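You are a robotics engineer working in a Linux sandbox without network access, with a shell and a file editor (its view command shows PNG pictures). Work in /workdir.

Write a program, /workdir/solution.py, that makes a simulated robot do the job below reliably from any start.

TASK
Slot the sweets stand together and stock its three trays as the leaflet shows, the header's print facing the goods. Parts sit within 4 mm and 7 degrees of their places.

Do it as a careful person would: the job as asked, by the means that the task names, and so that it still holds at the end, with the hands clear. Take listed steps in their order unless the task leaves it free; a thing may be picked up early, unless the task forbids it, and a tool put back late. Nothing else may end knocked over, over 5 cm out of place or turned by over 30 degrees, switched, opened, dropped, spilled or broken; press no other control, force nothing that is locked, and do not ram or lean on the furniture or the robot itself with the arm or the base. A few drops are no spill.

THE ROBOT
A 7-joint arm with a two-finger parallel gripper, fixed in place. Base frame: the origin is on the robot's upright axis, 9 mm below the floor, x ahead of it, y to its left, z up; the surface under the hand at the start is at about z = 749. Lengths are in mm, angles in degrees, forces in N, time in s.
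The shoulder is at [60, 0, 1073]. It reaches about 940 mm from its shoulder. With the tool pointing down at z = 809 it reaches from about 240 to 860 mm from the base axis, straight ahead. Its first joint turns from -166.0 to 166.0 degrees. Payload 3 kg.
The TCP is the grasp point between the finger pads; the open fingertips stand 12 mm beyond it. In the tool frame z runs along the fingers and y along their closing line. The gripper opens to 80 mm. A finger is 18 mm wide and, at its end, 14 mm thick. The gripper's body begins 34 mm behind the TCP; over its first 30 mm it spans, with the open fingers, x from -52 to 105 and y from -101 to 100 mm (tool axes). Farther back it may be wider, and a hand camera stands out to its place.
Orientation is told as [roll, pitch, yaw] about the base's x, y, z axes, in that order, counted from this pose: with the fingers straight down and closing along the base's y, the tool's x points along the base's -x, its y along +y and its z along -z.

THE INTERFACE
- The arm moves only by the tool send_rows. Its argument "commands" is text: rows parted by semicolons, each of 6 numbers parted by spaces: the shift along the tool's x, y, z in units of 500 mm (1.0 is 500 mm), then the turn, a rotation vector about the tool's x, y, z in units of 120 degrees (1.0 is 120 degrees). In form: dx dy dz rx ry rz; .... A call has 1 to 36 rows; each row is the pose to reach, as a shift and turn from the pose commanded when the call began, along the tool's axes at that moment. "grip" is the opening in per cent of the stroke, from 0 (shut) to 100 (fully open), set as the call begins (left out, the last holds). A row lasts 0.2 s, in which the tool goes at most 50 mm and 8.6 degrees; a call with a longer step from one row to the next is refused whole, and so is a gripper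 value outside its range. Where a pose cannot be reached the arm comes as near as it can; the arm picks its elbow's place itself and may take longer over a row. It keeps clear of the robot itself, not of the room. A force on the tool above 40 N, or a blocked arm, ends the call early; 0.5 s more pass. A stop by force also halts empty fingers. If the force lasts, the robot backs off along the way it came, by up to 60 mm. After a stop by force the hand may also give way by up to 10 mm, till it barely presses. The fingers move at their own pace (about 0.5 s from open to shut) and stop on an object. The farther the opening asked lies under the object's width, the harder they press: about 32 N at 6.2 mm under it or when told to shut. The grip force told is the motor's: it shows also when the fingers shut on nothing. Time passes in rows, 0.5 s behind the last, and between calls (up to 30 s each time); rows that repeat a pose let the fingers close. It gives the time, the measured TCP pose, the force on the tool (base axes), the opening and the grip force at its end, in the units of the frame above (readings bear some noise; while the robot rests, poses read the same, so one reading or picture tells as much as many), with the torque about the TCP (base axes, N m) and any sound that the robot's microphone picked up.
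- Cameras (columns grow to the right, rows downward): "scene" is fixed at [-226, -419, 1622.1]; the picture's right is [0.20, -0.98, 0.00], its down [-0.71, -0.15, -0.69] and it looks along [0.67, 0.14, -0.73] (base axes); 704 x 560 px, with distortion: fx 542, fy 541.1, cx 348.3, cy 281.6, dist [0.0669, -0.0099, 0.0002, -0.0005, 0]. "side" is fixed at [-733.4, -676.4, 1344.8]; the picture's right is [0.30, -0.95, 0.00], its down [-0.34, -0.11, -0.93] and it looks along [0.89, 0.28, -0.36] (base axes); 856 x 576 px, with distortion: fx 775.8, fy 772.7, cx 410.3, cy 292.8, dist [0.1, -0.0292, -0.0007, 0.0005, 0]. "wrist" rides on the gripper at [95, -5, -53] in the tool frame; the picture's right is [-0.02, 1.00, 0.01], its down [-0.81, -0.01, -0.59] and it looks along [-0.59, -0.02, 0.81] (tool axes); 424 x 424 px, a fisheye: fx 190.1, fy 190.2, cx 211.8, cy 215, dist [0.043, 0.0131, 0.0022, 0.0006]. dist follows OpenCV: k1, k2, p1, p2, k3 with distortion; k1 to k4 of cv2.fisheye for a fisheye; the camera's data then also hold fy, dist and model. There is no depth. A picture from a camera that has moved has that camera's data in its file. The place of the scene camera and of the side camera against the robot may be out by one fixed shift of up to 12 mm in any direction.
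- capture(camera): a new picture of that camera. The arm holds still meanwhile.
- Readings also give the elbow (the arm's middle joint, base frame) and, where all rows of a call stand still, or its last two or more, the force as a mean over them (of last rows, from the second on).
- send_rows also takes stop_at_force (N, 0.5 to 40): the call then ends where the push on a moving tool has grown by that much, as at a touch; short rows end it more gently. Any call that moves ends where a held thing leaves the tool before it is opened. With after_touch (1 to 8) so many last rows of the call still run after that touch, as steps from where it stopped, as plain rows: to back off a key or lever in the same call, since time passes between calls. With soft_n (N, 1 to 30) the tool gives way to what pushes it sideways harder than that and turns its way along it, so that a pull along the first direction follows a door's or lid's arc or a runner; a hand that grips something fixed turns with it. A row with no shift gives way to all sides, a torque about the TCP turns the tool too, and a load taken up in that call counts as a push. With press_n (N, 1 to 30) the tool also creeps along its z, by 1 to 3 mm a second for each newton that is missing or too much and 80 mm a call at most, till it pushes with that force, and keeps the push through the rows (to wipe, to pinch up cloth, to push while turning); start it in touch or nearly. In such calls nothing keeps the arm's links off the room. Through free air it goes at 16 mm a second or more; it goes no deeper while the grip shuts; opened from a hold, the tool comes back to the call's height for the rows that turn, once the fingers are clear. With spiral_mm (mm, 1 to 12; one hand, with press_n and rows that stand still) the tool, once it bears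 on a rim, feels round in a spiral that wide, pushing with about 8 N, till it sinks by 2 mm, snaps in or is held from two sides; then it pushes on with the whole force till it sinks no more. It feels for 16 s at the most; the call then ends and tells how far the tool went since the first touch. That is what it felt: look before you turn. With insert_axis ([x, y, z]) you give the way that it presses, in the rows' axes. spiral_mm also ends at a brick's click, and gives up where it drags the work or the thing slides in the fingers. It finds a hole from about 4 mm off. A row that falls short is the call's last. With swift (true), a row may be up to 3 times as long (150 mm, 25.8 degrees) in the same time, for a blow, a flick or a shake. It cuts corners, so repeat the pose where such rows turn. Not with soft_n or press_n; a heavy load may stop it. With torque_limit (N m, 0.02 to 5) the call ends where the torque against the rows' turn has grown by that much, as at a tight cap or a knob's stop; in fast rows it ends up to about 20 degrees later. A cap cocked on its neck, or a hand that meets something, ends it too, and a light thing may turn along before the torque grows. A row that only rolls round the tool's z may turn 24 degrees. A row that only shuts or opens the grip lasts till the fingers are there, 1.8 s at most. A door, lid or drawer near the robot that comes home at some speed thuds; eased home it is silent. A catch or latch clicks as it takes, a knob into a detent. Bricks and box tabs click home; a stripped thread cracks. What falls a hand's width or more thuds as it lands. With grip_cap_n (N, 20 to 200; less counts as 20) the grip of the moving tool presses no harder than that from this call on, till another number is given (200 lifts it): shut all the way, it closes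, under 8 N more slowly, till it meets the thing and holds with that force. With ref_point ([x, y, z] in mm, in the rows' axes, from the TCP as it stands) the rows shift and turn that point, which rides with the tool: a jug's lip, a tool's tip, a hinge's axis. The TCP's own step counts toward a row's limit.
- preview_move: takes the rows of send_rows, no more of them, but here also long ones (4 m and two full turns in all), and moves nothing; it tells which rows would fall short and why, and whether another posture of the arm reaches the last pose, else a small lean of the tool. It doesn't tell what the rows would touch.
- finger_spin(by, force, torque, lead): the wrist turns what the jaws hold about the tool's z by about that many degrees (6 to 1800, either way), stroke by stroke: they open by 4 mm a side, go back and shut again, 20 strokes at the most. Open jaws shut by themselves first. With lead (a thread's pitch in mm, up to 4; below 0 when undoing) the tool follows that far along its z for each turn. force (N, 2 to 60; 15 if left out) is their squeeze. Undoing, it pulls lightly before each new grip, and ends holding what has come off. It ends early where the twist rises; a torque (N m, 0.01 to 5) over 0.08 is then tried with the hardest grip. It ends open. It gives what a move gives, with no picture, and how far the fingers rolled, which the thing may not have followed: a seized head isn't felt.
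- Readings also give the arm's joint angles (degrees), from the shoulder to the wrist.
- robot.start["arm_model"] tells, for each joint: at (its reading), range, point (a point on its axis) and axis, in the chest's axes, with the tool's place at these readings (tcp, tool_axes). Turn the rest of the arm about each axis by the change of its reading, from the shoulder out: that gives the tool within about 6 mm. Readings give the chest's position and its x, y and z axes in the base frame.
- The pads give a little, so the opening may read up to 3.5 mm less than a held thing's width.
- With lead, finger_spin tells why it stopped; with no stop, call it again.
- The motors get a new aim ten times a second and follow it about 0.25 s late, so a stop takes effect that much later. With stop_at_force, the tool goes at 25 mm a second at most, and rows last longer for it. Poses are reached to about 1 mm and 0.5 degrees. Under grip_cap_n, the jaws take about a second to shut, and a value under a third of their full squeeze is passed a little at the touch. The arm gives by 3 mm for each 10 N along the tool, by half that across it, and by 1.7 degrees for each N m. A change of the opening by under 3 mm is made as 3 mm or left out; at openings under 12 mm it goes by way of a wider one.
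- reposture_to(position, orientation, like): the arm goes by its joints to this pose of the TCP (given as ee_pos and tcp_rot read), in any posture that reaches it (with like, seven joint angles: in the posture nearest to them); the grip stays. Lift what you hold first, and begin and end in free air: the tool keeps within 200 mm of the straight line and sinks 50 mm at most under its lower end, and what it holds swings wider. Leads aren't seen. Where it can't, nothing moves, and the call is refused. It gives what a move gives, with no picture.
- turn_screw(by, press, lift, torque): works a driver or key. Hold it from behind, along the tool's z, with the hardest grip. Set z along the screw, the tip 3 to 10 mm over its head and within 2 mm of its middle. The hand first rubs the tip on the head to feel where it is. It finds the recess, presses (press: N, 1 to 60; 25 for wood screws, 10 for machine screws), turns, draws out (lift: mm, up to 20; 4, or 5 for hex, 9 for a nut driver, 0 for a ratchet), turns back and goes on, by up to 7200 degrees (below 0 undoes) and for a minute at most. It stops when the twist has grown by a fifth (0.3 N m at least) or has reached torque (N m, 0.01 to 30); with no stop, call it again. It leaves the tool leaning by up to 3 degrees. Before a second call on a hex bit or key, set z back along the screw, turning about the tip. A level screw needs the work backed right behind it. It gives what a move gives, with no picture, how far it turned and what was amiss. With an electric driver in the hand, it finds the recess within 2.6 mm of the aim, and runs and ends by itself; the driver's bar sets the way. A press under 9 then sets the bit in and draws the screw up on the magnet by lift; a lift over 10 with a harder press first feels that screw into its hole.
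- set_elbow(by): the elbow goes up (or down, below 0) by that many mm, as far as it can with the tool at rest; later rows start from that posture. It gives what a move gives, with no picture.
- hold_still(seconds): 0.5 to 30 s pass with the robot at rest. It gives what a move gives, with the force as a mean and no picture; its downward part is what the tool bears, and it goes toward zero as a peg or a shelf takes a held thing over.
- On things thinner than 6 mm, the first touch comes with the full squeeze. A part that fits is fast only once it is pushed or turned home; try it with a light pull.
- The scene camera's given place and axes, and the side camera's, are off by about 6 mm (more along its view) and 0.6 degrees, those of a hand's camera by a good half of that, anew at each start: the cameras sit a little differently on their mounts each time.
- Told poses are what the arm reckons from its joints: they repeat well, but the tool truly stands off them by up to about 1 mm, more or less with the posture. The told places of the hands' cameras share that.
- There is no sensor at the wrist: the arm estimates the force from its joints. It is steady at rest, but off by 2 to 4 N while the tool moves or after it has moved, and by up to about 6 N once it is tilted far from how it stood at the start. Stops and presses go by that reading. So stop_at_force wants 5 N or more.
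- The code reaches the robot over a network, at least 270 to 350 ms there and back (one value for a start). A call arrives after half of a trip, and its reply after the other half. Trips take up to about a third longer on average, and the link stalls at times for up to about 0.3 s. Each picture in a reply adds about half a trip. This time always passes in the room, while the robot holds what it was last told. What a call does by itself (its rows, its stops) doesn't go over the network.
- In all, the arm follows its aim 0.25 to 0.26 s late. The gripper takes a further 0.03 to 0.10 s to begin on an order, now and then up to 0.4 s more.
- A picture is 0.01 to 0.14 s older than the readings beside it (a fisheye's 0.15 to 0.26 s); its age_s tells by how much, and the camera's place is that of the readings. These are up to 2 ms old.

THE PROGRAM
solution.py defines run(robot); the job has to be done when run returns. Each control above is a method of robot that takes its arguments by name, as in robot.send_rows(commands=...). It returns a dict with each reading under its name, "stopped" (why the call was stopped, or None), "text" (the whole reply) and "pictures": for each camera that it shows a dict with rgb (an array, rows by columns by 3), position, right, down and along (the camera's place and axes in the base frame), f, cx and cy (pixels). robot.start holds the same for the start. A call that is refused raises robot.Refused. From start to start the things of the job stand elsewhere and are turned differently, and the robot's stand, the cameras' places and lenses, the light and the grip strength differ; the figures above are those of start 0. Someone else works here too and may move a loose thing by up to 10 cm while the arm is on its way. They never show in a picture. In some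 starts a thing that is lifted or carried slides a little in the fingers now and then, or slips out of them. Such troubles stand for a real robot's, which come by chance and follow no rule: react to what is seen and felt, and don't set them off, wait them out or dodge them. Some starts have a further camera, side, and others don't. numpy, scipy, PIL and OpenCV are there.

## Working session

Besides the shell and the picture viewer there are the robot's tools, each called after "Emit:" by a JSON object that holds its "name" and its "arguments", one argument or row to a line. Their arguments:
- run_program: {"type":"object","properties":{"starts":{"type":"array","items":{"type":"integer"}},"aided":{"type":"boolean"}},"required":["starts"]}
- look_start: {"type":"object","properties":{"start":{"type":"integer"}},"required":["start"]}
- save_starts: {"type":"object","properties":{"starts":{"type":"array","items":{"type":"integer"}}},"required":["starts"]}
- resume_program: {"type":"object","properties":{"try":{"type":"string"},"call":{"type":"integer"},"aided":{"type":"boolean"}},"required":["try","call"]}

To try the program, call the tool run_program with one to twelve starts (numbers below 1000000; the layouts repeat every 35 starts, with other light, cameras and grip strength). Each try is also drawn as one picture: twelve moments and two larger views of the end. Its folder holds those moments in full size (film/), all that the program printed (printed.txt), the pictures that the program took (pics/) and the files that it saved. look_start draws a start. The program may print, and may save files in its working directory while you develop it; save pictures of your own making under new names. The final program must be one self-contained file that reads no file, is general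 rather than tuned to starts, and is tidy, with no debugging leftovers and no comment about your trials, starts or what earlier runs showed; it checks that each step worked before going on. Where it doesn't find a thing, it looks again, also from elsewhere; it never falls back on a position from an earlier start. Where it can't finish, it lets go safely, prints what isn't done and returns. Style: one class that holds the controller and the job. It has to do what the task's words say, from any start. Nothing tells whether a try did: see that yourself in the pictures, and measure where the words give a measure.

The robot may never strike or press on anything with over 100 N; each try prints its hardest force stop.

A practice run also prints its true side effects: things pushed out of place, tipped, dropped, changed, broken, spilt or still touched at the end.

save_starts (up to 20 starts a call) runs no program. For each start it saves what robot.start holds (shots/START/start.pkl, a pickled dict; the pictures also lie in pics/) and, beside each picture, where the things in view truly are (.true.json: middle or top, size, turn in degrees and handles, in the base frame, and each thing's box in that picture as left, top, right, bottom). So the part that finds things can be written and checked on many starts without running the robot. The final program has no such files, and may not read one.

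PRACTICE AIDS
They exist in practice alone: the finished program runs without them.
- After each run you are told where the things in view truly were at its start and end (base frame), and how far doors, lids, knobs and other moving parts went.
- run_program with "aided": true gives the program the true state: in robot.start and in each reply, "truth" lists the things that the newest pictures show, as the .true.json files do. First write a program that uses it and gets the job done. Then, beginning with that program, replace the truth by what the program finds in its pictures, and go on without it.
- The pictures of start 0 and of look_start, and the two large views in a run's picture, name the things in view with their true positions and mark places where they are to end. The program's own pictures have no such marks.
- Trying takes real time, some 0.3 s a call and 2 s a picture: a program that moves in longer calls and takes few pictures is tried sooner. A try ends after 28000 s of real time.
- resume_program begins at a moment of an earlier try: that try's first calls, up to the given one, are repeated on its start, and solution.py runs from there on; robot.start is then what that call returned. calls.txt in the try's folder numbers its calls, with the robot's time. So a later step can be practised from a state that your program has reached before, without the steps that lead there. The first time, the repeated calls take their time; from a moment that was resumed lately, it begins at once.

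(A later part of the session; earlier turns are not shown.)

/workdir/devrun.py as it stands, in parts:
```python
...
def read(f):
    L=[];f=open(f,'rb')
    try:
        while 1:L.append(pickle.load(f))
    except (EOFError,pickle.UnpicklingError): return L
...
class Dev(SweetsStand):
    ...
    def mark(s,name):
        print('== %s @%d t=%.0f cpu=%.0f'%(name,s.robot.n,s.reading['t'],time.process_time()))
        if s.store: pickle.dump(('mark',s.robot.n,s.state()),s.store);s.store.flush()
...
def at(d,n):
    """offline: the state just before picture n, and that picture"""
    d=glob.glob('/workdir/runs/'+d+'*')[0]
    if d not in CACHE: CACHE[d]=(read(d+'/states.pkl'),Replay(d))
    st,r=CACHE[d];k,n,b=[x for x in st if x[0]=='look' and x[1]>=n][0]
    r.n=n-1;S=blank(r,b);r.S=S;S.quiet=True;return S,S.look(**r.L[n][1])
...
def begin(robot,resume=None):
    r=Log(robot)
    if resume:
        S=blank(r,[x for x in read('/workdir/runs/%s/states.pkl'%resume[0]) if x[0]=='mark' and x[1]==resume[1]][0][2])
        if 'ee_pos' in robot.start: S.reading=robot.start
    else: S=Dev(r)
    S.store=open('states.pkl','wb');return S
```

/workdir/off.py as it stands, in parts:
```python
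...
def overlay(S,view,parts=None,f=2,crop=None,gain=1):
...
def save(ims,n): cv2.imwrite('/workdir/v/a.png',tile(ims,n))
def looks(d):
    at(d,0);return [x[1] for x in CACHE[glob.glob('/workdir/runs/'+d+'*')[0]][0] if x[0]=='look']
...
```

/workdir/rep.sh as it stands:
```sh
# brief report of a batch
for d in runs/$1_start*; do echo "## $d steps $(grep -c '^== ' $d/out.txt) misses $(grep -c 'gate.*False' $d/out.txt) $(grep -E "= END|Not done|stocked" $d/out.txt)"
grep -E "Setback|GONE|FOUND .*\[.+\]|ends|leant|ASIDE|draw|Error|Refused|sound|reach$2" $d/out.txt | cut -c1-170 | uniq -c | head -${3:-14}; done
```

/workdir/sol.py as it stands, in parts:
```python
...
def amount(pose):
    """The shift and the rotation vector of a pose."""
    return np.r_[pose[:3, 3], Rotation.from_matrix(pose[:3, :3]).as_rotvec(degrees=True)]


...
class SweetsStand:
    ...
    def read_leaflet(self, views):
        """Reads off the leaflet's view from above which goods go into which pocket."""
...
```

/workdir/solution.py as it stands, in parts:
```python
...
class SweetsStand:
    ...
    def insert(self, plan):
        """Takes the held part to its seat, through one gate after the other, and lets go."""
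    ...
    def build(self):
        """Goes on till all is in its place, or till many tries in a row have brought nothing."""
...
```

```bash
cd /workdir; for d in runs/028*; do echo "$d: $(cat $d/printed.txt | uniq -c | tr -s ' ' | tr '\n' ';' | cut -c1-500)"; done
```

```text
runs/028_start175:  3 Setback: things have moved round the side board; 2 Setback: the side board has caught on the rim; 1 Setback: the side board slipped out; 1 Setback: things have moved round the side board; 1 Not done: side board, side board, white tray, black tray, brown tray, header, mint pack, mint pack, lemon pack, cherry pack, cherry pack, hazelnut tube, peanut tube, raisin tube, peanut tube, hazelnut tube, rose pack, pistachio pack, pistachio pack, rose pack;
runs/028_start176:  1 The stand is built and stocked.;
runs/028_start177:  1 Setback: the pistachio pack slipped out; 1 Setback: the rose pack slipped out; 1 The stand is built and stocked.;
runs/028_start178:  2 Setback: the side board has caught on the rim; 1 Setback: something is in the place of the side board; 1 Setback: the side board slipped out; 3 Setback: things have moved round the side board; 1 Not done: side board, white tray, black tray, brown tray, header, mint pack, mint pack, lemon pack, cherry pack, cherry pack, hazelnut tube, peanut tube, raisin tube, peanut tube, hazelnut tube, rose pack, pistachio pack, pistachio pack, rose pack;
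runs/028_start179:  1 Setback: the side board does not sit right; 1 Setback: the black tray slipped out; 1 Setback: things have moved round the header; 1 The stand is built and stocked.;
runs/028_start180:  1 The stand is built and stocked.;
runs/028_start181:  1 Setback: the rose pack slipped out; 1 Setback: things have moved round the white tray; 1 Setback: the rose pack slipped out; 1 The stand is built and stocked.;
runs/028_start182:  1 Setback: the mint pack slipped out; 5 Setback: cannot get hold of the mint pack; 1 Not done: mint pack, hazelnut tube, peanut tube, raisin tube, peanut tube, hazelnut tube, rose pack, pistachio pack, pistachio pack, rose pack;
runs/028_start183:  1 Setback: cannot make out the order of the goods; 8 Setback: the side board has caught on the rim; 1 The stand is built and stocked.;
runs/028_start184:  4 Setback: cannot make out the order of the goods; 1 Setback: the side board has caught on the rim; 1 Setback: the side board does not sit right; 7 Setback: the stand has moved; 1 Not done: side board, white tray, black tray, brown tray, header, mint pack, mint pack, lemon pack, cherry pack, cherry pack, hazelnut tube, peanut tube, raisin tube, peanut tube, hazelnut tube, rose pack, pistachio pack, pistachio pack, rose pack;
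```

View /workdir/runs/028_start178/film.png

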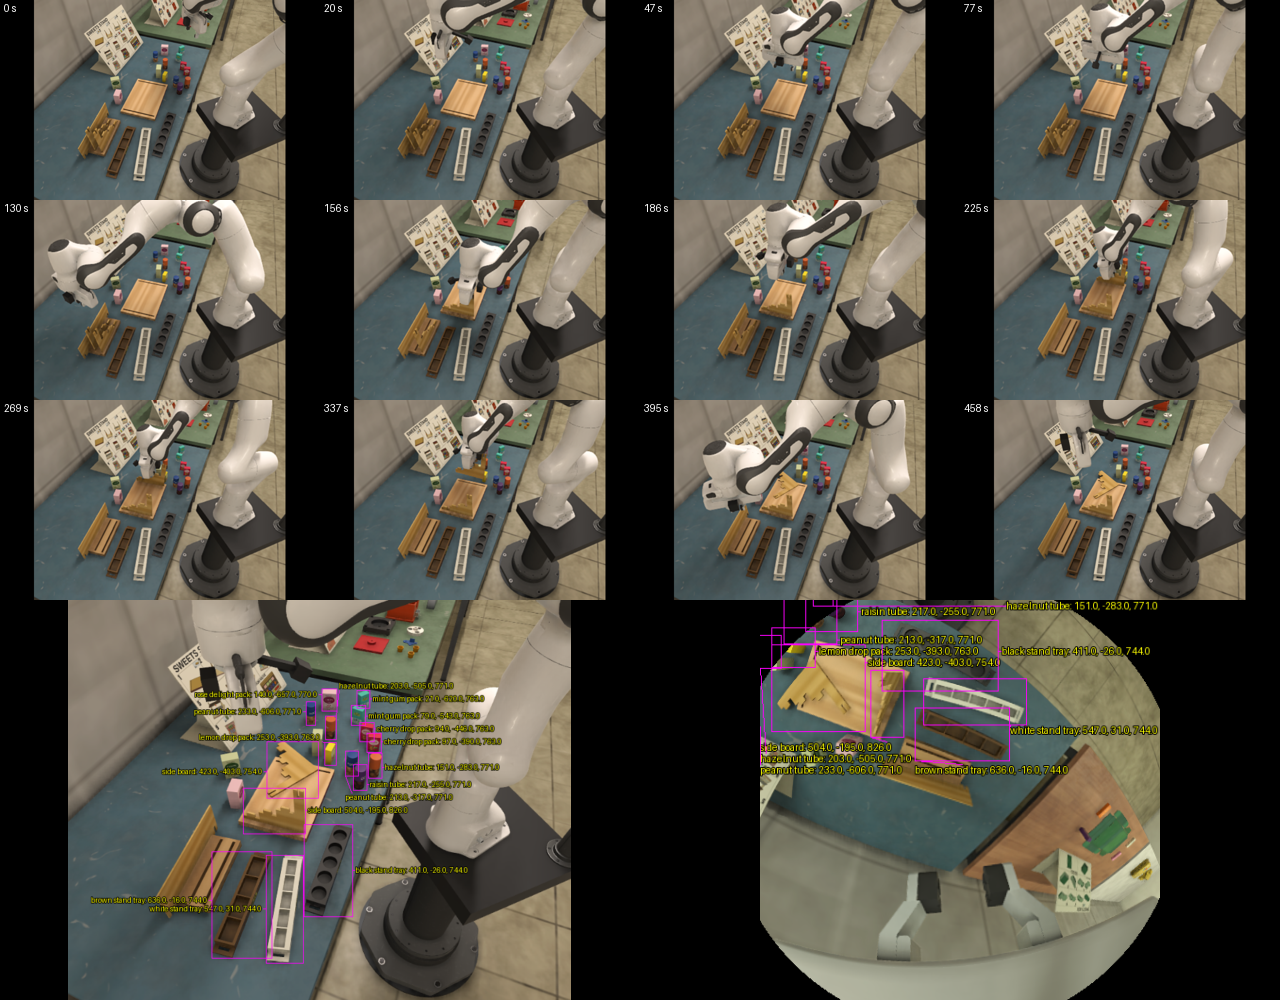

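```bash
cd /workdir && cat > stub_part.py <<'E'
import sys; sys.path.insert(0,'/workdir')
from devrun import *
def run(robot):
    S=begin(robot)
    sys.stdout=open('out.txt','w',buffering=1)
    old=Dev.list_steps
    def few(s): old(s);s.steps=s.steps[:1]
    Dev.list_steps=few;Dev.clear_surroundings=lambda s:None
    try:
        S.run();S.mark('END')
    except Exception: print('FAILED',traceback.format_exc()[-900:])
E
cat > stub_part.py <<'E'
import sys; sys.path.insert(0,'/workdir')
from devrun import *
def run(robot):
    S=begin(robot)
    sys.stdout=open('out.txt','w',buffering=1)
    old=Dev.add_part
    def add(s,step):
        if step[0][0]!='side board': raise End
        old(s,step)
    Dev.add_part=add
    try:
        S.build()
    except End: print('stocked')
    except Exception: print('FAILED',traceback.format_exc()[-900:])
    S.mark('END')
E
cp stub_part.py solution.py
```

```text
(no output)
```

Emit:
{"name": "run_program", "arguments": {
  "starts": [175,178,179,183,184],
  "aided": true
}}

```text
start 175: the program ran to its end; ended at 1080 s after 523 calls; force stops 0; side effects: st raisin2 on the floor; st side1 is still touched; st foot hangs over the edge; picture: runs/029_start175/film.png
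truly, at the start (base frame, mm): side board middle [891.0, -168.0, 840.0], turned -77.0 degrees; side board middle [899.0, -201.0, 840.0], turned -77.0 degrees; white stand tray middle [807.0, -40.0, 759.0], turned -126.0 degrees; mint gum pack middle [413.0, -689.0, 778.0], turned -106.0 degrees; mint gum pack middle [173.0, -663.0, 778.0], turned 176.0 degrees; lemon drop pack middle [292.0, -704.0, 778.0], turned -169.0 degrees; cherry drop pack middle [793.0, -302.0, 778.0], turned 114.0 degrees; cherry drop pack middle [529.0, -549.0, 778.0], turned -72.0 degrees; black stand tray middle [689.0, 62.0, 759.0], turned -127.0 degrees; hazelnut tube middle [404.0, -411.0, 785.0], turned -151.0 degrees; peanut tube middle [206.0, -480.0, 785.0], turned -18.0 degrees; raisin tube middle [519.0, -124.0, 785.0], turned 129.0 degrees; peanut tube middle [343.0, -484.0, 785.0], turned 139.0 degrees; hazelnut tube middle [455.0, -488.0, 785.0], turned 47.0 degrees; brown stand tray middle [743.0, 12.0, 759.0], turned -131.0 degrees; rose delight pack middle [360.0, -607.0, 785.0], turned -113.0 degrees
truly, at the end (base frame, mm): side board middle [410.0, -156.0, 846.0], turned -149.0 degrees; side board middle [414.0, -146.0, 855.0], turned -149.0 degrees; white stand tray middle [820.0, -19.0, 759.0], turned -130.0 degrees; mint gum pack middle [413.0, -689.0, 778.0], turned -106.0 degrees; mint gum pack middle [173.0, -663.0, 778.0], turned 176.0 degrees; lemon drop pack middle [292.0, -704.0, 778.0], turned -169.0 degrees; cherry drop pack middle [251.0, -590.0, 778.0], turned -90.0 degrees; cherry drop pack middle [529.0, -549.0, 778.0], turned -72.0 degrees; black stand tray middle [729.0, 117.0, 759.0], turned -133.0 degrees; hazelnut tube middle [404.0, -411.0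, 785.0], turned -151.0 degrees; peanut tube middle [206.0, -480.0, 785.0], turned -18.0 degrees; raisin tube middle [357.0, 24.0, 25.0], turned 51.0 degrees; peanut tube middle [343.0, -484.0, 785.0], turned 139.0 degrees; hazelnut tube middle [455.0, -488.0, 785.0], turned 47.0 degrees; brown stand tray middle [780.0, 64.0, 759.0], turned -133.0 degrees; rose delight pack middle [360.0, -607.0, 785.0], turned -113.0 degrees

start 178: the program ran to its end; ended at 241 s after 102 calls; force stops 0; side effects: none; picture: runs/029_start178/film.png
truly, at the start (base frame, mm): side board middle [673.0, -102.0, 827.0], turned -36.0 degrees; side board middle [700.0, -123.0, 827.0], turned -36.0 degrees; white stand tray middle [547.0, 31.0, 744.0], turned -117.0 degrees; mint gum pack middle [79.0, -543.0, 763.0], turned 128.0 degrees; mint gum pack middle [21.0, -620.0, 763.0], turned 11.0 degrees; lemon drop pack middle [253.0, -393.0, 763.0], turned 46.0 degrees; cherry drop pack middle [94.0, -446.0, 763.0], turned -38.0 degrees; cherry drop pack middle [97.0, -390.0, 763.0], turned -30.0 degrees; black stand tray middle [411.0, -26.0, 744.0], turned 49.0 degrees; hazelnut tube middle [203.0, -505.0, 771.0], turned 74.0 degrees; peanut tube middle [213.0, -317.0, 771.0], turned 168.0 degrees; raisin tube middle [217.0, -255.0, 771.0], turned -133.0 degrees; peanut tube middle [233.0, -606.0, 771.0], turned -154.0 degrees; hazelnut tube middle [151.0, -283.0, 771.0], turned -60.0 degrees; brown stand tray middle [636.0, -16.0, 744.0], turned -126.0 degrees; rose delight pack middle [140.0, -657.0, 770.0], turned -28.0 degrees
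truly, at the end (base frame, mm): side board middle [352.0, -384.0, 826.0], turned 50.0 degrees; side board middle [507.0, -197.0, 826.0], turned 50.0 degrees; white stand tray middle [547.0, 31.0, 744.0], turned -117.0 degrees; mint gum pack middle [79.0, -543.0, 763.0], turned 128.0 degrees; mint gum pack middle [21.0, -620.0, 763.0], turned 11.0 degrees; lemon drop pack middle [253.0, -393.0, 763.0], turned 46.0 degrees; cherry drop pack middle [94.0, -446.0, 763.0], turned -38.0 degrees; cherry drop pack middle [97.0, -390.0, 763.0], turned -30.0 degrees; black stand tray middle [411.0, -26.0, 744.0], turned 49.0 degrees; hazelnut tube middle [203.0, -505.0, 771.0], turned 74.0 degrees; peanut tube middle [213.0, -317.0, 771.0], turned 168.0 degrees; raisin tube middle [217.0, -255.0, 771.0], turned -133.0 degrees; peanut tube middle [233.0, -606.0, 771.0], turned -154.0 degrees; hazelnut tube middle [151.0, -283.0, 771.0], turned -60.0 degrees; brown stand tray middle [636.0, -16.0, 744.0], turned -126.0 degrees; rose delight pack middle [140.0, -657.0, 770.0], turned -28.0 degrees

start 179: the program ran to its end; ended at 252 s after 108 calls; force stops 0; side effects: none; picture: runs/029_start179/film.png
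truly, at the start (base frame, mm): side board middle [171.0, 747.0, 841.0], turned 39.0 degrees; side board middle [198.0, 769.0, 841.0], turned 39.0 degrees; white stand tray middle [68.0, 642.0, 757.0], turned -42.0 degrees; mint gum pack middle [640.0, 468.0, 776.0], turned -127.0 degrees; mint gum pack middle [369.0, 145.0, 776.0], turned -47.0 degrees; lemon drop pack middle [739.0, 251.0, 776.0], turned 76.0 degrees; cherry drop pack middle [613.0, -26.0, 776.0], turned -87.0 degrees; cherry drop pack middle [568.0, 182.0, 776.0], turned -40.0 degrees; black stand tray middle [47.0, 557.0, 757.0], turned -46.0 degrees; hazelnut tube middle [190.0, 421.0, 784.0], turned -11.0 degrees; peanut tube middle [428.0, 147.0, 784.0], turned 109.0 degrees; raisin tube middle [625.0, 262.0, 784.0], turned -79.0 degrees; peanut tube middle [645.0, 109.0, 784.0], turned -127.0 degrees; hazelnut tube middle [778.0, 152.0, 784.0], turned 139.0 degrees; brown stand tray middle [115.0, 708.0, 757.0], turned -46.0 degrees; rose delight pack middle [485.0, 300.0, 783.0], turned 148.0 degrees
truly, at the end (base frame, mm): side board middle [405.0, 369.0, 840.0], turned -83.0 degrees; side board middle [376.0, 611.0, 840.0], turned -83.0 degrees; white stand tray middle [68.0, 642.0, 757.0], turned -42.0 degrees; mint gum pack middle [679.0, 329.0, 776.0], turned -90.0 degrees; mint gum pack middle [369.0, 145.0, 776.0], turned -47.0 degrees; lemon drop pack middle [739.0, 251.0, 776.0], turned 76.0 degrees; cherry drop pack middle [613.0, -26.0, 776.0], turned -87.0 degrees; cherry drop pack middle [568.0, 182.0, 776.0], turned -40.0 degrees; black stand tray middle [47.0, 557.0, 757.0], turned -46.0 degrees; hazelnut tube middle [190.0, 421.0, 784.0], turned -11.0 degrees; peanut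 tube middle [428.0, 147.0, 784.0], turned 109.0 degrees; raisin tube middle [625.0, 262.0, 784.0], turned -79.0 degrees; peanut tube middle [645.0, 109.0, 784.0], turned -127.0 degrees; hazelnut tube middle [778.0, 152.0, 784.0], turned 139.0 degrees; brown stand tray middle [115.0, 708.0, 757.0], turned -46.0 degrees; rose delight pack middle [485.0, 300.0, 783.0], turned 148.0 degrees

start 183: the program ran to its end; ended at 490 s after 211 calls; force stops 0; side effects: none; picture: runs/029_start183/film.png
truly, at the start (base frame, mm): side board middle [725.0, 313.0, 833.0], turned -31.0 degrees; side board middle [755.0, 295.0, 833.0], turned -31.0 degrees; white stand tray middle [421.0, 431.0, 748.0], turned -69.0 degrees; mint gum pack middle [682.0, -230.0, 768.0], turned -135.0 degrees; mint gum pack middle [592.0, -454.0, 768.0], turned 45.0 degrees; lemon drop pack middle [732.0, -64.0, 768.0], turned 133.0 degrees; cherry drop pack middle [489.0, -200.0, 768.0], turned -98.0 degrees; cherry drop pack middle [763.0, -10.0, 768.0], turned 140.0 degrees; black stand tray middle [322.0, 370.0, 748.0], turned -81.0 degrees; hazelnut tube middle [568.0, -139.0, 776.0], turned 168.0 degrees; peanut tube middle [561.0, -196.0, 776.0], turned 52.0 degrees; raisin tube middle [433.0, -301.0, 776.0], turned 80.0 degrees; peanut tube middle [527.0, -317.0, 776.0], turned -15.0 degrees; hazelnut tube middle [406.0, 138.0, 776.0], turned 178.0 degrees; brown stand tray middle [517.0, 408.0, 748.0], turned -62.0 degrees; rose delight pack middle [673.0, -144.0, 775.0], turned 176.0 degrees
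truly, at the end (base frame, mm): side board middle [548.0, 201.0, 832.0], turned 97.0 degrees; side board middle [577.0, -42.0, 832.0], turned 97.0 degrees; white stand tray middle [421.0, 431.0, 748.0], turned -69.0 degrees; mint gum pack middle [682.0, -230.0, 768.0], turned -135.0 degrees; mint gum pack middle [592.0, -454.0, 768.0], turned 45.0 degrees; lemon drop pack middle [732.0, -64.0, 768.0], turned 133.0 degrees; cherry drop pack middle [489.0, -200.0, 768.0], turned -98.0 degrees; cherry drop pack middle [763.0, -10.0, 768.0], turned 140.0 degrees; black stand tray middle [322.0, 370.0, 748.0], turned -81.0 degrees; hazelnut tube middle [568.0, -139.0, 776.0], turned 168.0 degrees; peanut tube middle [561.0, -196.0, 776.0], turned 52.0 degrees; raisin tube middle [433.0, -301.0, 776.0], turned 80.0 degrees; peanut tube middle [527.0, -317.0, 776.0], turned -15.0 degrees; hazelnut tube middle [406.0, 138.0, 776.0], turned 178.0 degrees; brown stand tray middle [517.0, 408.0, 748.0], turned -62.0 degrees; rose delight pack middle [673.0, -144.0, 775.0], turned 176.0 degrees

start 184: the program ran to its end; ended at 2065 s after 950 calls; force stops 0; side effects: none; picture: runs/029_start184/film.png
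truly, at the start (base frame, mm): side board middle [305.0, 758.0, 836.0], turned 44.0 degrees; side board middle [330.0, 783.0, 836.0], turned 44.0 degrees; white stand tray middle [210.0, 727.0, 751.0], turned 124.0 degrees; mint gum pack middle [491.0, 255.0, 771.0], turned -19.0 degrees; mint gum pack middle [564.0, 405.0, 771.0], turned -44.0 degrees; lemon drop pack middle [377.0, 175.0, 771.0], turned -140.0 degrees; cherry drop pack middle [509.0, 185.0, 771.0], turned -139.0 degrees; cherry drop pack middle [570.0, 184.0, 771.0], turned 8.0 degrees; black stand tray middle [31.0, 629.0, 751.0], turned 116.0 degrees; hazelnut tube middle [493.0, 67.0, 779.0], turned 180.0 degrees; peanut tube middle [303.0, 193.0, 779.0], turned -135.0 degrees; raisin tube middle [711.0, 186.0, 779.0], turned 155.0 degrees; peanut tube middle [592.0, 29.0, 779.0], turned -163.0 degrees; hazelnut tube middle [422.0, 142.0, 779.0], turned 8.0 degrees; brown stand tray middle [97.0, 669.0, 751.0], turned 115.0 degrees; rose delight pack middle [554.0, 119.0, 778.0], turned 42.0 degrees
truly, at the end (base frame, mm): side board middle [305.0, 758.0, 836.0], turned 44.0 degrees; side board middle [330.0, 783.0, 836.0], turned 44.0 degrees; white stand tray middle [210.0, 727.0, 751.0], turned 124.0 degrees; mint gum pack middle [491.0, 255.0, 771.0], turned -19.0 degrees; mint gum pack middle [564.0, 405.0, 771.0], turned -44.0 degrees; lemon drop pack middle [377.0, 175.0, 771.0], turned -140.0 degrees; cherry drop pack middle [509.0, 185.0, 771.0], turned -139.0 degrees; cherry drop pack middle [570.0, 184.0, 771.0], turned 8.0 degrees; black stand tray middle [31.0, 629.0, 751.0], turned 116.0 degrees; hazelnut tube middle [493.0, 67.0, 779.0], turned 180.0 degrees; peanut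 tube middle [303.0, 193.0, 779.0], turned -135.0 degrees; raisin tube middle [711.0, 186.0, 779.0], turned 155.0 degrees; peanut tube middle [592.0, 29.0, 779.0], turned -163.0 degrees; hazelnut tube middle [422.0, 142.0, 779.0], turned 8.0 degrees; brown stand tray middle [97.0, 669.0, 751.0], turned 115.0 degrees; rose delight pack middle [554.0, 119.0, 778.0], turned 42.0 degrees
```

```bash
cd /workdir; sh rep.sh 029 "" 9; cut -c1-140 runs/029_start178/out.txt | head -70
```

```text
## runs/029_start175 steps 5 misses 21 == END @521 t=1080 cpu=159
      1    draw [-19.   5.   0.   0.   0. -22.] 53
      1 ASIDE cherry pack True
      1 GONE [('rack', [879.0, -196.0])] 69
      1 Setback: things have moved round the side board
      1    ends [6.4 4.2]
      1 Setback: the side board does not sit right
      1 GONE [('side board', [505.0, -337.0])] 119
      1   !136 [0.0, 2.7, 5.0] ['out of reach, approached as far as the arm can: row 8 (row 8: joint 6 at its end (1 is at the shoulder); short by 3.0 mm and 2.0 degrees)']
      1   !139 [0.7, 1.6, 0.8] ['out of reach, approached as far as the arm can: row 3 (row 3: joint 6 at its end (1 is at the shoulder); short by 4.0 mm and 2.0 degrees)']
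## runs/029_start178 steps 4 misses 1 stocked
== END @102 t=241 cpu=36
## runs/029_start179 steps 4 misses 0 stocked
== END @108 t=252 cpu=35
      1 ASIDE mint pack True
## runs/029_start183 steps 4 misses 0 stocked
== END @211 t=489 cpu=69
      1 Setback: cannot make out the order of the goods
      1    ends [-0.3 12. ]
      1 Setback: the side board has caught on the rim
## runs/029_start184 steps 1 misses 0 == END @950 t=2065 cpu=313
     11 Setback: cannot make out the order of the goods
UNWIND [-99.3, -16.2, 81.3, 135.4, -8.9, 56.2, 24.2]
   print -0.65 0.0
== surveyed @42 t=108 cpu=27
   effort 28
== side board @42 t=108 cpu=30
   plan side board cost 12.7 open 12/10 rise 0.0 [76.2, 0.0, 170.1, 0.0, 0.0, 0.0] [687.0, -5.0, -166.0, -0.0, 0.0, 59.0]
   width 5.7 5.9 31.7
   gate [0 0] [0. 0.] True [-2.1 -0.2 -5. ] 4.7
   off [-0.7 -0.1  0.8 -0.4  0.3 -0.3] [0.0, -0.3, -0.5]
   press 2.6 [ 544.  -25. -285.   -0.    0.  167.] [ 0.7 -0.  -0. ] [-6.0, 3.2, 15.0]
   sits side board [0.99 0.61 0.77 0.56] [-0.8  0.1 -0. ] [0.6 0. ]
== side board @71 t=175 cpu=33
   plan side board cost 11.2 open 18/10 rise 0.0 [19.8, 0.0, 83.1, 0.0, -20.0, 0.0] [629.0, -8.0, -253.0, 18.0, -9.0, 62.0]
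   width 5.7 5.9 32.0
   gate [0 0] [0. 0.] False [-1.3  0.4 -3.4] 9.9
   gate [0 0] [0. 0.] True [-0.9  0.3 -6.9] 1.7
   off [-0.6  0.2  0.3 -0.2  0.   0.2] [-0.5, 0.3, 2.6]
   press 2.9 [ 548.  -51. -285.   -0.    0.  191.] [0.  0.3 0.4] [-3.3, 2.8, 13.9]
   sits side board [0.98 0.61 0.84 0.59] [-0.4  0.1 -0. ] [0.7 0. ]
   sits side board [0.97 0.62 0.78 0.57] [-0.7  0.1  0. ] [-0.1 -0. ]
stocked
== END @102 t=241 cpu=36
```

```bash
cd /workdir; grep -v UNWIND runs/029_start175/out.txt | cut -c1-150 | head -90
```

```text
   print -0.63 -0.35
== surveyed @42 t=107 cpu=32
   effort 82
   draw [-19.   5.   0.   0.   0. -22.] 53
   plan header cost 16.7 open 18/10 rise 0.0 [0.0, 57.2, 86.7, 0.0, -20.0, -90.0] [827.0, -17.0, -232.0, 10.0, -17.0, 30.0]
   width 3.7 3.8 27.4
   plan cherry pack cost 11.4 open 18/10 rise 0.0 [0.0, 0.0, 41.4, 0.0, 0.0, 90.0] [793.0, -22.0, -282.0, -0.0, 0.0, 137.0]
   width 20.7 20.1 18.3
  !62 [0.0, 0.1, 1.0] ['stopped in row 13: F']
ASIDE cherry pack True
== side board @64 t=166 cpu=35
   plan side board cost 20.0 open 6/10 rise 0.0 [21.9, 0.0, 80.1, 0.0, -26.0, 0.0] [863.0, -11.0, -239.0, 1.0, -26.0, 2.0]
GONE [('rack', [879.0, -196.0])] 69
Setback: things have moved round the side board
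FOUND True []
   effort 46
== side board @79 t=200 cpu=38
   plan side board cost 20.0 open 6/10 rise 0.0 [21.9, 0.0, 80.1, 0.0, -26.0, 0.0] [863.0, -11.0, -239.0, 1.0, -26.0, 2.0]
   fit pick [83] side board q0.65 [0.4, 0.1, 0.0, -0.0, 0.0, -0.0]
   width 5.3 5.7 27.6
   SLID 92 [0.6, 0.5, 1.3, -0.0, 11.9, 0.0]
   gate [0 0] [0. 0.] True [-0.8 -0.4 -5.6] 4.7
   off [ 0.5 -0.1  5.1 -0.1 -0.7  0.2] [-1.7, 2.5, 19.6]
   ends [6.4 4.2]
   press 1.9 [ 491.  -36. -269.   -0.    0.  -10.] [ 0.5 -0.8  0.3] [-2.3, 2.0, 15.9]
   sits side board [0.38 0.39 0.43 0.45] [ 0.9  0.6 12.4] [2.  0.5]
Setback: the side board does not sit right
GONE [('side board', [505.0, -337.0])] 119
FOUND True []
== side board @119 t=284 cpu=41
   plan side board cost 26.1 open 6/10 rise 0.0 [21.9, 0.0, 83.9, 0.0, -26.0, 0.0] [864.0, -13.0, -235.0, 3.0, -26.0, 4.0]
   fit pick [123] side board q0.62 [0.6, -0.2, 0.0, -1.5, 0.0, 0.2]
   width 5.1 5.7 27.5
   SLID 129 [-0.7, 0.6, -1.4, 0.0, 5.7, 0.2]
   SLID 132 [0.4, 1.1, 0.7, -0.2, 2.4, -0.1]
  !133 [0.6, 1.9, 3.0] ['stopped in row 5: F']
   gate [0 0] [0. 0.] False [-0.3  2.9  6.5] stop
   SLID 135 [1.7, -0.4, 2.5, 0.1, 12.2, -0.0]
  !136 [0.0, 2.7, 5.0] ['out of reach, approached as far as the arm can: row 8 (row 8: joint 6 at its end (1 is at the shoulder); short by 3.0 mm and 
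   gate [0 0] [0. 0.] False [-3.4  2.1  3.8] 5.0
   SLID 138 [0.1, -0.2, 0.1, -0.2, 2.4, -0.0]
  !139 [0.7, 1.6, 0.8] ['out of reach, approached as far as the arm can: row 3 (row 3: joint 6 at its end (1 is at the shoulder); short by 4.0 mm and 
   gate [0 0] [-0.3  0.5] False [-7.7  0.3 11.1] 0.8
  !142 [0.6, 1.0, 0.4] ['out of reach, approached as far as the arm can: row 4 (row 4: joint 6 at its end (1 is at the shoulder); short by 4.0 mm and 
   gate [0 0] [ 0. -1.] False [-5.3  1.3 18.3] 0.4
  !145 [2.1, 0.4, -0.2] ['out of reach, approached as far as the arm can: row 5 (row 5: joint 6 at its end (1 is at the shoulder); short by 4.0 mm and
   gate [0 0] [0.4 1. ] False [-3.2  1.8 22.2] -0.2
   SLID 147 [-1.5, -0.4, -1.5, 0.1, 1.3, -0.1]
  !148 [2.5, 0.9, -1.3] ['out of reach, approached as far as the arm can: row 5 (row 5: joint 6 at its end (1 is at the shoulder); short by 4.0 mm and
   gate [0 0] [-0.8 -0.2] False [-3.5  1.8 30.4] -1.3
   SLID 150 [-0.2, 0.0, -0.1, -0.0, 4.1, 0.1]
  !151 [1.8, 0.6, -1.0] ['out of reach, approached as far as the arm can: row 4 (row 4: joint 6 at its end (1 is at the shoulder); short by 4.0 mm and
   gate [0 0] [ 0.8 -0.8] False [-7.2  1.7 38.5] -1.0
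  !154 [1.3, -0.3, 0.2] ['out of reach, approached as far as the arm can: row 4 (row 4: joint 6 at its end (1 is at the shoulder); short by 3.0 mm and
   gate [0 0] [-0.3  1.7] False [-7.6  2.1 44.8] 0.2
  !157 [2.2, -0.3, -0.7] ['out of reach, approached as far as the arm can: row 4 (row 4: joint 6 at its end (1 is at the shoulder); short by 3.0 mm an
   gate [0 0] [-0.5 -1.6] False [-5.8  2.2 49.7] -0.7
  !160 [2.1, 0.4, -1.0] ['out of reach, approached as far as the arm can: row 5 (row 5: joint 6 at its end (1 is at the shoulder); short by 4.0 mm and
   gate [0 0] [1.1 0.7] False [-5.   2.6 54.2] -1.0
  !163 [1.9, 0.3, -0.3] ['out of reach, approached as far as the arm can: row 5 (row 5: joint 6 at its end (1 is at the shoulder); short by 3.0 mm and
   gate [0 0] [-1.1  0.8] False [-4.5  2.9 57.9] -0.3
  !166 [2.5, 0.0, -0.3] ['out of reach, approached as far as the arm can: row 5 (row 5: joint 6 at its end (1 is at the shoulder); short by 3.0 mm and
   gate [0 0] [ 0.5 -2. ] False [-4.   3.  62.5] -0.3
  !169 [2.7, -0.3, -1.1] ['out of reach, approached as far as the arm can: row 6 (row 6: joint 6 at its end (1 is at the shoulder); short by 4.0 mm an
   gate [0 0] [0.4 2.2] False [-2.8  3.7 63.7] -1.1
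  !172 [2.6, -0.9, -1.0] ['out of reach, approached as far as the arm can: row 5 (row 5: joint 6 at its end (1 is at the shoulder); short by 4.0 mm an
   gate [0 0] [-1.2 -1.2] False [-2.4  3.8 68.3] -1.0
  !175 [2.0, 0.3, 0.0] ['out of reach, approached as far as the arm can: row 6 (row 6: joint 6 at its end (1 is at the shoulder); short by 3.0 mm and 
   gate [0 0] [ 1.4 -0.5] False [-2.1  2.5 69. ] 0.0
  !178 [2.3, -0.8, -0.7] ['out of reach, approached as far as the arm can: row 6 (row 6: joint 6 at its end (1 is at the shoulder); short by 3.0 mm an
   gate [0 0] [-0.9  2.1] False [-1.1  3.4 70.9] -0.7
  !181 [1.8, 1.4, -1.1] ['out of reach, approached as far as the arm can: row 6 (row 6: joint 6 at its end (1 is at the shoulder); short by 3.0 mm and
   gate [0 0] [-0.2 -2.7] False [-1.5  3.6 72.6] -1.1
  !184 [1.7, -0.1, 0.6] ['out of reach, approached as far as the arm can: row 7 (row 7: joint 6 at its end (1 is at the shoulder); short by 4.0 mm and
   gate [0 0] [1.2 1.8] False [-0.5  3.4 73.3] 0.6
  !187 [1.3, 0.6, 0.3] ['out of reach, approached as far as the arm can: row 6 (row 6: joint 6 at its end (1 is at the shoulder); short by 3.0 mm and 
   gate [0 0] [-1.6  0.1] False [-0.6  3.  74.1] 0.3
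  !190 [1.1, 0.0, 0.0] ['out of reach, approached as far as the arm can: row 6 (row 6: joint 6 at its end (1 is at the shoulder); short by 4.0 mm and 
   gate [0 0] [ 1.2 -2.1] False [-0.4  3.2 77. ] 0.0
  !193 [1.3, -0.1, 0.1] ['out of reach, approached as far as the arm can: row 6 (row 6: joint 6 at its end (1 is at the shoulder); short by 4.0 mm and
   gate [0 0] [-0.1  3. ] False [-0.1  3.5 80. ] 0.1
Setback: the side board does not go in
GONE [('hazelnut tube', [455.0, -488.0])] 205
FOUND False []
FOUND False []
FOUND False []
  !247 [0.9, -0.2, -0.5] ['stopped in row 5: F']
  !248 [0.8, 0.1, -0.6] ['stopped in row 3: F']
Setback: something is in the place of the side board
GONE [('base', [578.0, -274.0]), ('raisin tube', [519.0, -125.0])] 260
```

```bash
cd /workdir && cat > t1.py <<'E'
from off import *
import sol
ims=[]
for d in ['029_start184','029_start183']:
    ls=looks(d)
    for n in ls:
        S,v=at(d,n)
        if S.rack and len(S.parts)>=23: break
    print(d,n,len(S.parts))
    S.look_from=lambda p:v
    p=S.leaflet.pose
    print(S.read_leaflet([]),S.stock,amount(inv(p)@S.leaflet.pose).round(1))
    ims.append(overlay(S,v,parts=[S.leaflet],crop=(40,0,384,330)))
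save(ims,2)
E
python3 t1.py
```

```text
029_start184 40 23
False [['cherry pack', 'cherry pack', 'lemon pack', 'mint pack', 'mint pack'], ['peanut tube', 'hazelnut tube', 'hazelnut tube', 'raisin tube', 'peanut tube'], ['pistachio pack', 'pistachio pack', 'rose pack', 'rose pack']] [12.7  6.6  9.7 -0.1 -6.9 -0.3]
029_start183 42 23
False [['lemon pack', 'cherry pack', 'cherry pack', 'mint pack', 'mint pack'], ['peanut tube', 'peanut tube', 'hazelnut tube', 'raisin tube', 'hazelnut tube'], ['pistachio pack', 'rose pack', 'rose pack', 'pistachio pack']] [10.8  8.4 18.6  0.4  4.3 -2.9]
```

View /workdir/v/a.png

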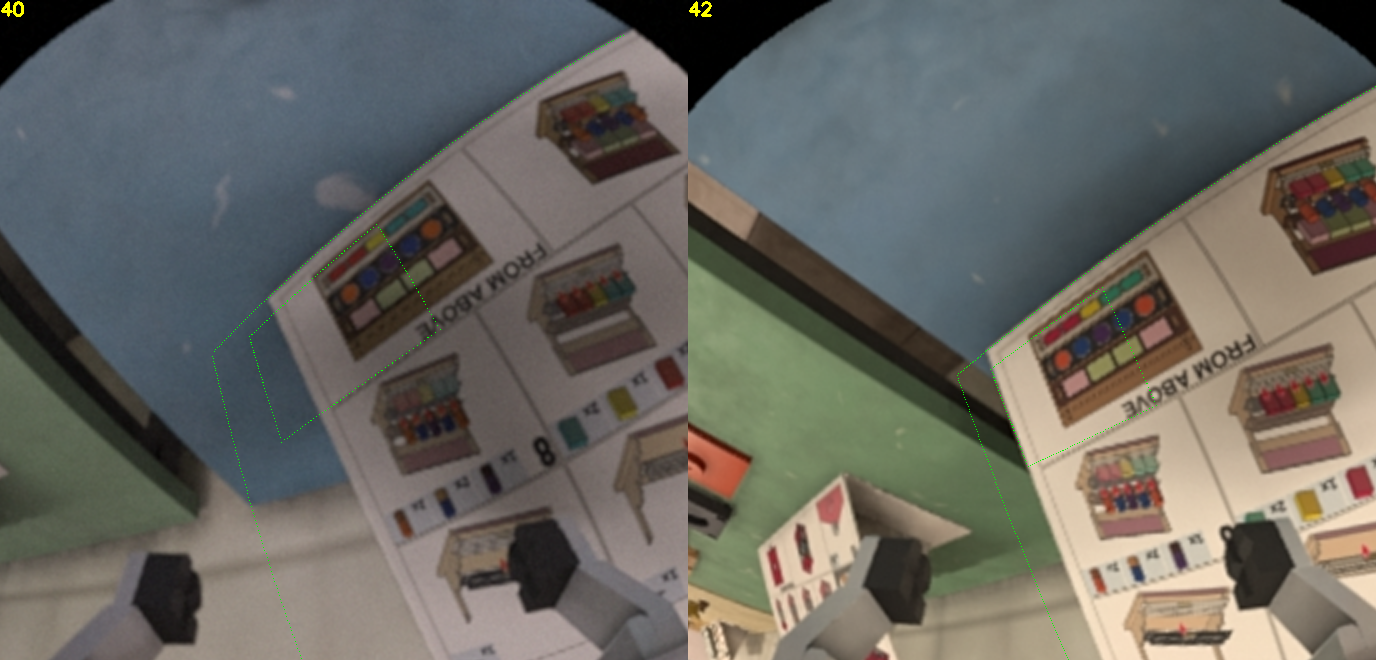

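```bash
cd /workdir && grep -v UNWIND runs/029_start183/out.txt | cut -c1-150 | tail -28; python3 - <<'E'
import glob,re
for f in sorted(glob.glob('runs/02[269]_*/out.txt')):
    t=open(f).read()
    for blk in re.split(r'(?m)^== ',t):
        if blk.startswith('side board') and 'gate' in blk and '175' not in f:
            h=re.findall(r'plan side board.*?\[(.*?)\]',blk)[-1].split(', ');w=re.findall(r'width \S+ \S+ (\S+)',blk)[0]
            g=re.findall(r'gate.*(True|False) \[(.*?)\] (\S+)',blk);o=re.findall(r'off \[(.*?)\] \[.*, (.*?)\]',blk)
            s=[x.split(', ')[4] for x in re.findall(r'SLID \d+ \[(.*?)\]',blk)]
            last=[x for x in g if x[0]=='True'][0]
            print(f[5:8],f[14:-8],'hold',h[0][:2],h[2][:3],h[4][:3],h[5][:3],'F',w[:2],'miss',sum(x[0]=='False' for x in g),'gate',' '.join(last[1].split()),'f',last[2],'| off z',[(x[0].split()[2],x[1]) for x in o],s,re.findall(r'ends (.*)',blk))
E
```

```text
Setback: cannot make out the order of the goods
   print -0.59 0.0
== surveyed @129 t=306 cpu=57
   effort 33
== side board @129 t=306 cpu=60
   plan side board cost 13.1 open 6/10 rise 0.0 [20.0, 0.0, 83.9, 0.0, -20.0, 0.0] [751.0, 26.0, -247.0, 11.0, -17.0, 33.0]
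   width 5.7 6.0 26.9
   gate [0 0] [0. 0.] True [-0.2 -0.8 -6.4] 5.2
   off [ 0.1 -1.2  3.3  0.2  0.  -0.5] [-4.9, -2.6, 17.5]
   SLID 149 [-0.5, 0.2, -1.3, -0.0, 3.9, 0.2]
   ends [-0.3 12. ]
Setback: the side board has caught on the rim
FOUND True []
   gate [0 0] [0. 0.] True [ 0.2 -0.  -7. ] 3.1
   off [ 0.3 -0.   0.3  0.2  0.1  0.2] [0.4, 0.6, 2.2]
   press 5.6 [ 593.   21. -280.   -0.    0.  166.] [0.3 0.4 0.7] [-3.6, -0.9, 16.4]
   sits side board [1.   0.61 0.69 0.57] [-0.  -0.2 -0. ] [0.1 0. ]
== side board @182 t=424 cpu=65
   plan side board cost 15.0 open 11/10 rise 0.0 [20.0, 0.0, 87.9, 0.0, -20.0, 0.0] [771.0, 24.0, -243.0, 12.0, -16.0, 36.0]
   width 5.7 6.0 26.9
   SLID 193 [0.0, 0.0, 0.1, 0.0, 0.3, 0.0]
   gate [0 0] [0. 0.] True [-0.  -0.3 -6.9] 2.4
   off [ 0.2 -0.7  0.2 -0.3  0.1  0.1] [-0.2, 1.2, 2.8]
   press 2.9 [ 585.   -3. -280.   -0.    0.  190.] [ 0.4 -0.2  0.9] [-5.8, -0.2, 15.8]
   sits side board [1.   0.51 0.65 0.55] [-0.1 -0.3  0. ] [-0.  0.]
   sits side board [1.03 0.62 0.68 0.59] [-0.1 -0.2 -0. ] [0.1 0. ]
stocked
== END @211 t=489 cpu=69
022 16 hold 72 161 0.0 0.0 F 29 miss 1 gate 0. -0. -4. f 3.1 | off z [('0.3', '11.4')] [] []
022 16 hold 72 161 0.0 0.0 F 29 miss 0 gate 0.3 0.2 -6.1 f 0.4 | off z [('1.', '7.4')] [] []
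022 17 hold 18 79. -20 0.0 F 33 miss 0 gate 0.6 0.3 -4.1 f 6.8 | off z [('4.5', '16.3')] ['-0.8', '3.3'] ['[1.3 9.5]']
022 17 hold 72 162 -20 0.0 F 32 miss 0 gate 0.4 0. -4.6 f 6.4 | off z [('0.4', '10.5')] [] []
022 18 hold 18 78. -20 0.0 F 38 miss 0 gate -0.3 -0.5 -6.8 f 3.0 | off z [('-0.2', '2.9')] [] []
022 18 hold 71 160 0.0 0.0 F 38 miss 4 gate -0.1 -1. -6.8 f 4.5 | off z [('0.8', '5.8')] [] []
022 19 hold 18 79. -20 0.0 F 37 miss 0 gate 0.6 0. -6.7 f 3.0 | off z [('-0.2', '1.5')] [] []
022 19 hold 72 161 -20 0.0 F 37 miss 0 gate -0.4 -0.3 -6.9 f 4.4 | off z [('0.9', '9.3')] [] []
022 20 hold 19 81. -20 0.0 F 23 miss 0 gate -0.1 -0.1 -7. f 4.4 | off z [('-0.1', '10.0')] [] []
022 20 hold 74 166 -20 0.0 F 23 miss 0 gate 0.2 0.1 -5.8 f 5.7 | off z [('0.1', '11.5')] [] []
022 21 hold 73 165 0.0 0.0 F 35 miss 0 gate -1.9 -0. -4.7 f 5.2 | off z [('0.8', '0.9')] [] []
022 21 hold 19 80. -20 0.0 F 36 miss 0 gate -1.3 0.2 -6.7 f 2.2 | off z [('0.1', '2.0')] ['0.3'] []
022 22 hold 72 162 0.0 0.0 F 28 miss 0 gate 0.5 0.6 -4.5 f 7.6 | off z [('0.6', '2.2')] [] []
022 22 hold 18 79. -20 0.0 F 28 miss 0 gate -0.6 0.5 -6. f 1.8 | off z [('0.4', '2.8')] [] []
022 23 hold 19 80. -20 0.0 F 31 miss 0 gate -0.4 0.4 -6.2 f 5.1 | off z [('1.4', '16.9')] ['-0.2'] []
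022 23 hold 73 163 0.0 0.0 F 31 miss 2 gate -1.4 0.4 -4.3 f 8.4 | off z [('0.7', '0.2')] ['-0.6'] []
022 24 hold 19 82. -20 0.0 F 25 miss 0 gate 0.8 -0.4 -6.2 f 3.4 | off z [('0.7', '1.9')] ['-0.5'] []
022 24 hold 19 86. -20 0.0 F 25 miss 0 gate -0.5 0. -6.4 f 3.8 | off z [('-0.2', '10.5')] [] []
022 25 hold 76 170 0.0 0.0 F 29 miss 2 gate -0.4 0.4 -4.4 f 4.6 | off z [('-0.3', '9.4')] [] []
022 25 hold 76 170 0.0 0.0 F 29 miss 0 gate 0.9 0.5 -4.3 f 5.6 | off z [('-0.3', '12.1')] [] []
026 26 hold 18 79. -20 0.0 F 44 miss 0 gate -0.6 -0.1 -6.1 f 4.0 | off z [('0.2', '9.0')] [] []
026 26 hold 21 83. -26 0.0 F 43 miss 0 gate -0.3 -0.3 -5.7 f 3.4 | off z [('0.2', '9.7')] ['0.1'] []
026 27 hold 18 77. -20 0.0 F 31 miss 0 gate 0.1 -0.1 -6.7 f 2.8 | off z [('-0.2', '5.9')] [] []
026 27 hold 18 81. -20 0.0 F 32 miss 0 gate 0. 0.5 -4.3 f 4.4 | off z [('2.9', '11.4')] [] []
026 28 hold 74 165 0.0 0.0 F 38 miss 0 gate -2.2 -0.5 -3.9 f 5.5 | off z [('1.5', '7.9')] [] []
026 28 hold 19 84. -20 0.0 F 37 miss 1 gate -1.1 -0.5 -6.1 f 3.6 | off z [('0.3', '3.1')] [] []
026 29 hold 19 83. -20 0.0 F 21 miss 0 gate 0.8 0.6 -7.3 f 2.1 | off z [('-0.5', '7.8')] [] []
026 29 hold 19 87. -20 0.0 F 21 miss 0 gate 0.1 -0.2 -6.2 f 2.8 | off z [('-0.3', '9.5')] [] []
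026 30 hold 74 166 0.0 0.0 F 20 miss 0 gate -0.1 0.3 -5.8 f 3.6 | off z [('-0.1', '3.7')] [] []
026 30 hold 74 166 -20 0.0 F 19 miss 0 gate -0.2 -0.2 -5.1 f 6.2 | off z [('0.9', '12.2')] ['-0.3'] []
026 31 hold 20 83. -20 0.0 F 33 miss 0 gate -0.1 -0.1 -5.9 f 3.0 | off z [('-0.2', '6.1')] [] []
026 31 hold 31 93. -39 0.0 F 33 miss 2 gate -1.2 0.2 -4. f 6.2 | off z [('3.5', '15.6'), ('-0.2', '-1.8')] ['3.9'] ['[-0.3 12.3]']
026 32 hold 76 168 0.0 90. F 45 miss 0 gate 0.8 -0.2 -6.5 f 4.7 | off z [('-0.1', '9.3')] ['0.6'] []
026 32 hold 76 168 0.0 90. F 45 miss 0 gate 0.5 0.6 -7.6 f 2.2 | off z [('-0.5', '6.8')] [] []
026 33 hold 75 165 0.0 90. F 30 miss 0 gate -0. -0.2 -5.8 f 1.6 | off z [('0.2', '8.2')] [] []
026 33 hold 75 165 0.0 90. F 31 miss 0 gate -0.3 0.3 -6.9 f 2.0 | off z [('0.', '9.1')] [] []
026 34 hold 71 159 0.0 0.0 F 39 miss 0 gate 0.6 0. -6.5 f 1.3 | off z [('-0.4', '7.6')] [] []
026 34 hold 18 77. -20 0.0 F 39 miss 7 gate 0.8 2. -6.8 f 2.7 | off z [('0.8', '7.4')] ['-3.0', '-2.5', '-2.6', '-1.3'] []
029 178 hold 76 170 0.0 0.0 F 31 miss 0 gate -2.1 -0.2 -5. f 4.7 | off z [('0.8', '-0.5')] [] []
029 178 hold 19 83. -20 0.0 F 32 miss 1 gate -0.9 0.3 -6.9 f 1.7 | off z [('0.3', '2.6')] [] []
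029 179 hold 76 169 15. 90. F 27 miss 0 gate -0.1 1.2 -4.9 f 4.8 | off z [('0.1', '9.0')] [] []
029 179 hold 19 87. -20 0.0 F 27 miss 0 gate 0.1 0.1 -6.3 f 3.9 | off z [('-0.1', '9.8')] [] []
029 183 hold 20 83. -20 0.0 F 26 miss 0 gate -0.2 -0.8 -6.4 f 5.2 | off z [('3.3', '17.5'), ('0.3', '2.2')] ['3.9'] ['[-0.3 12. ]']
029 183 hold 20 87. -20 0.0 F 26 miss 0 gate -0. -0.3 -6.9 f 2.4 | off z [('0.2', '2.8')] ['0.3'] []
```

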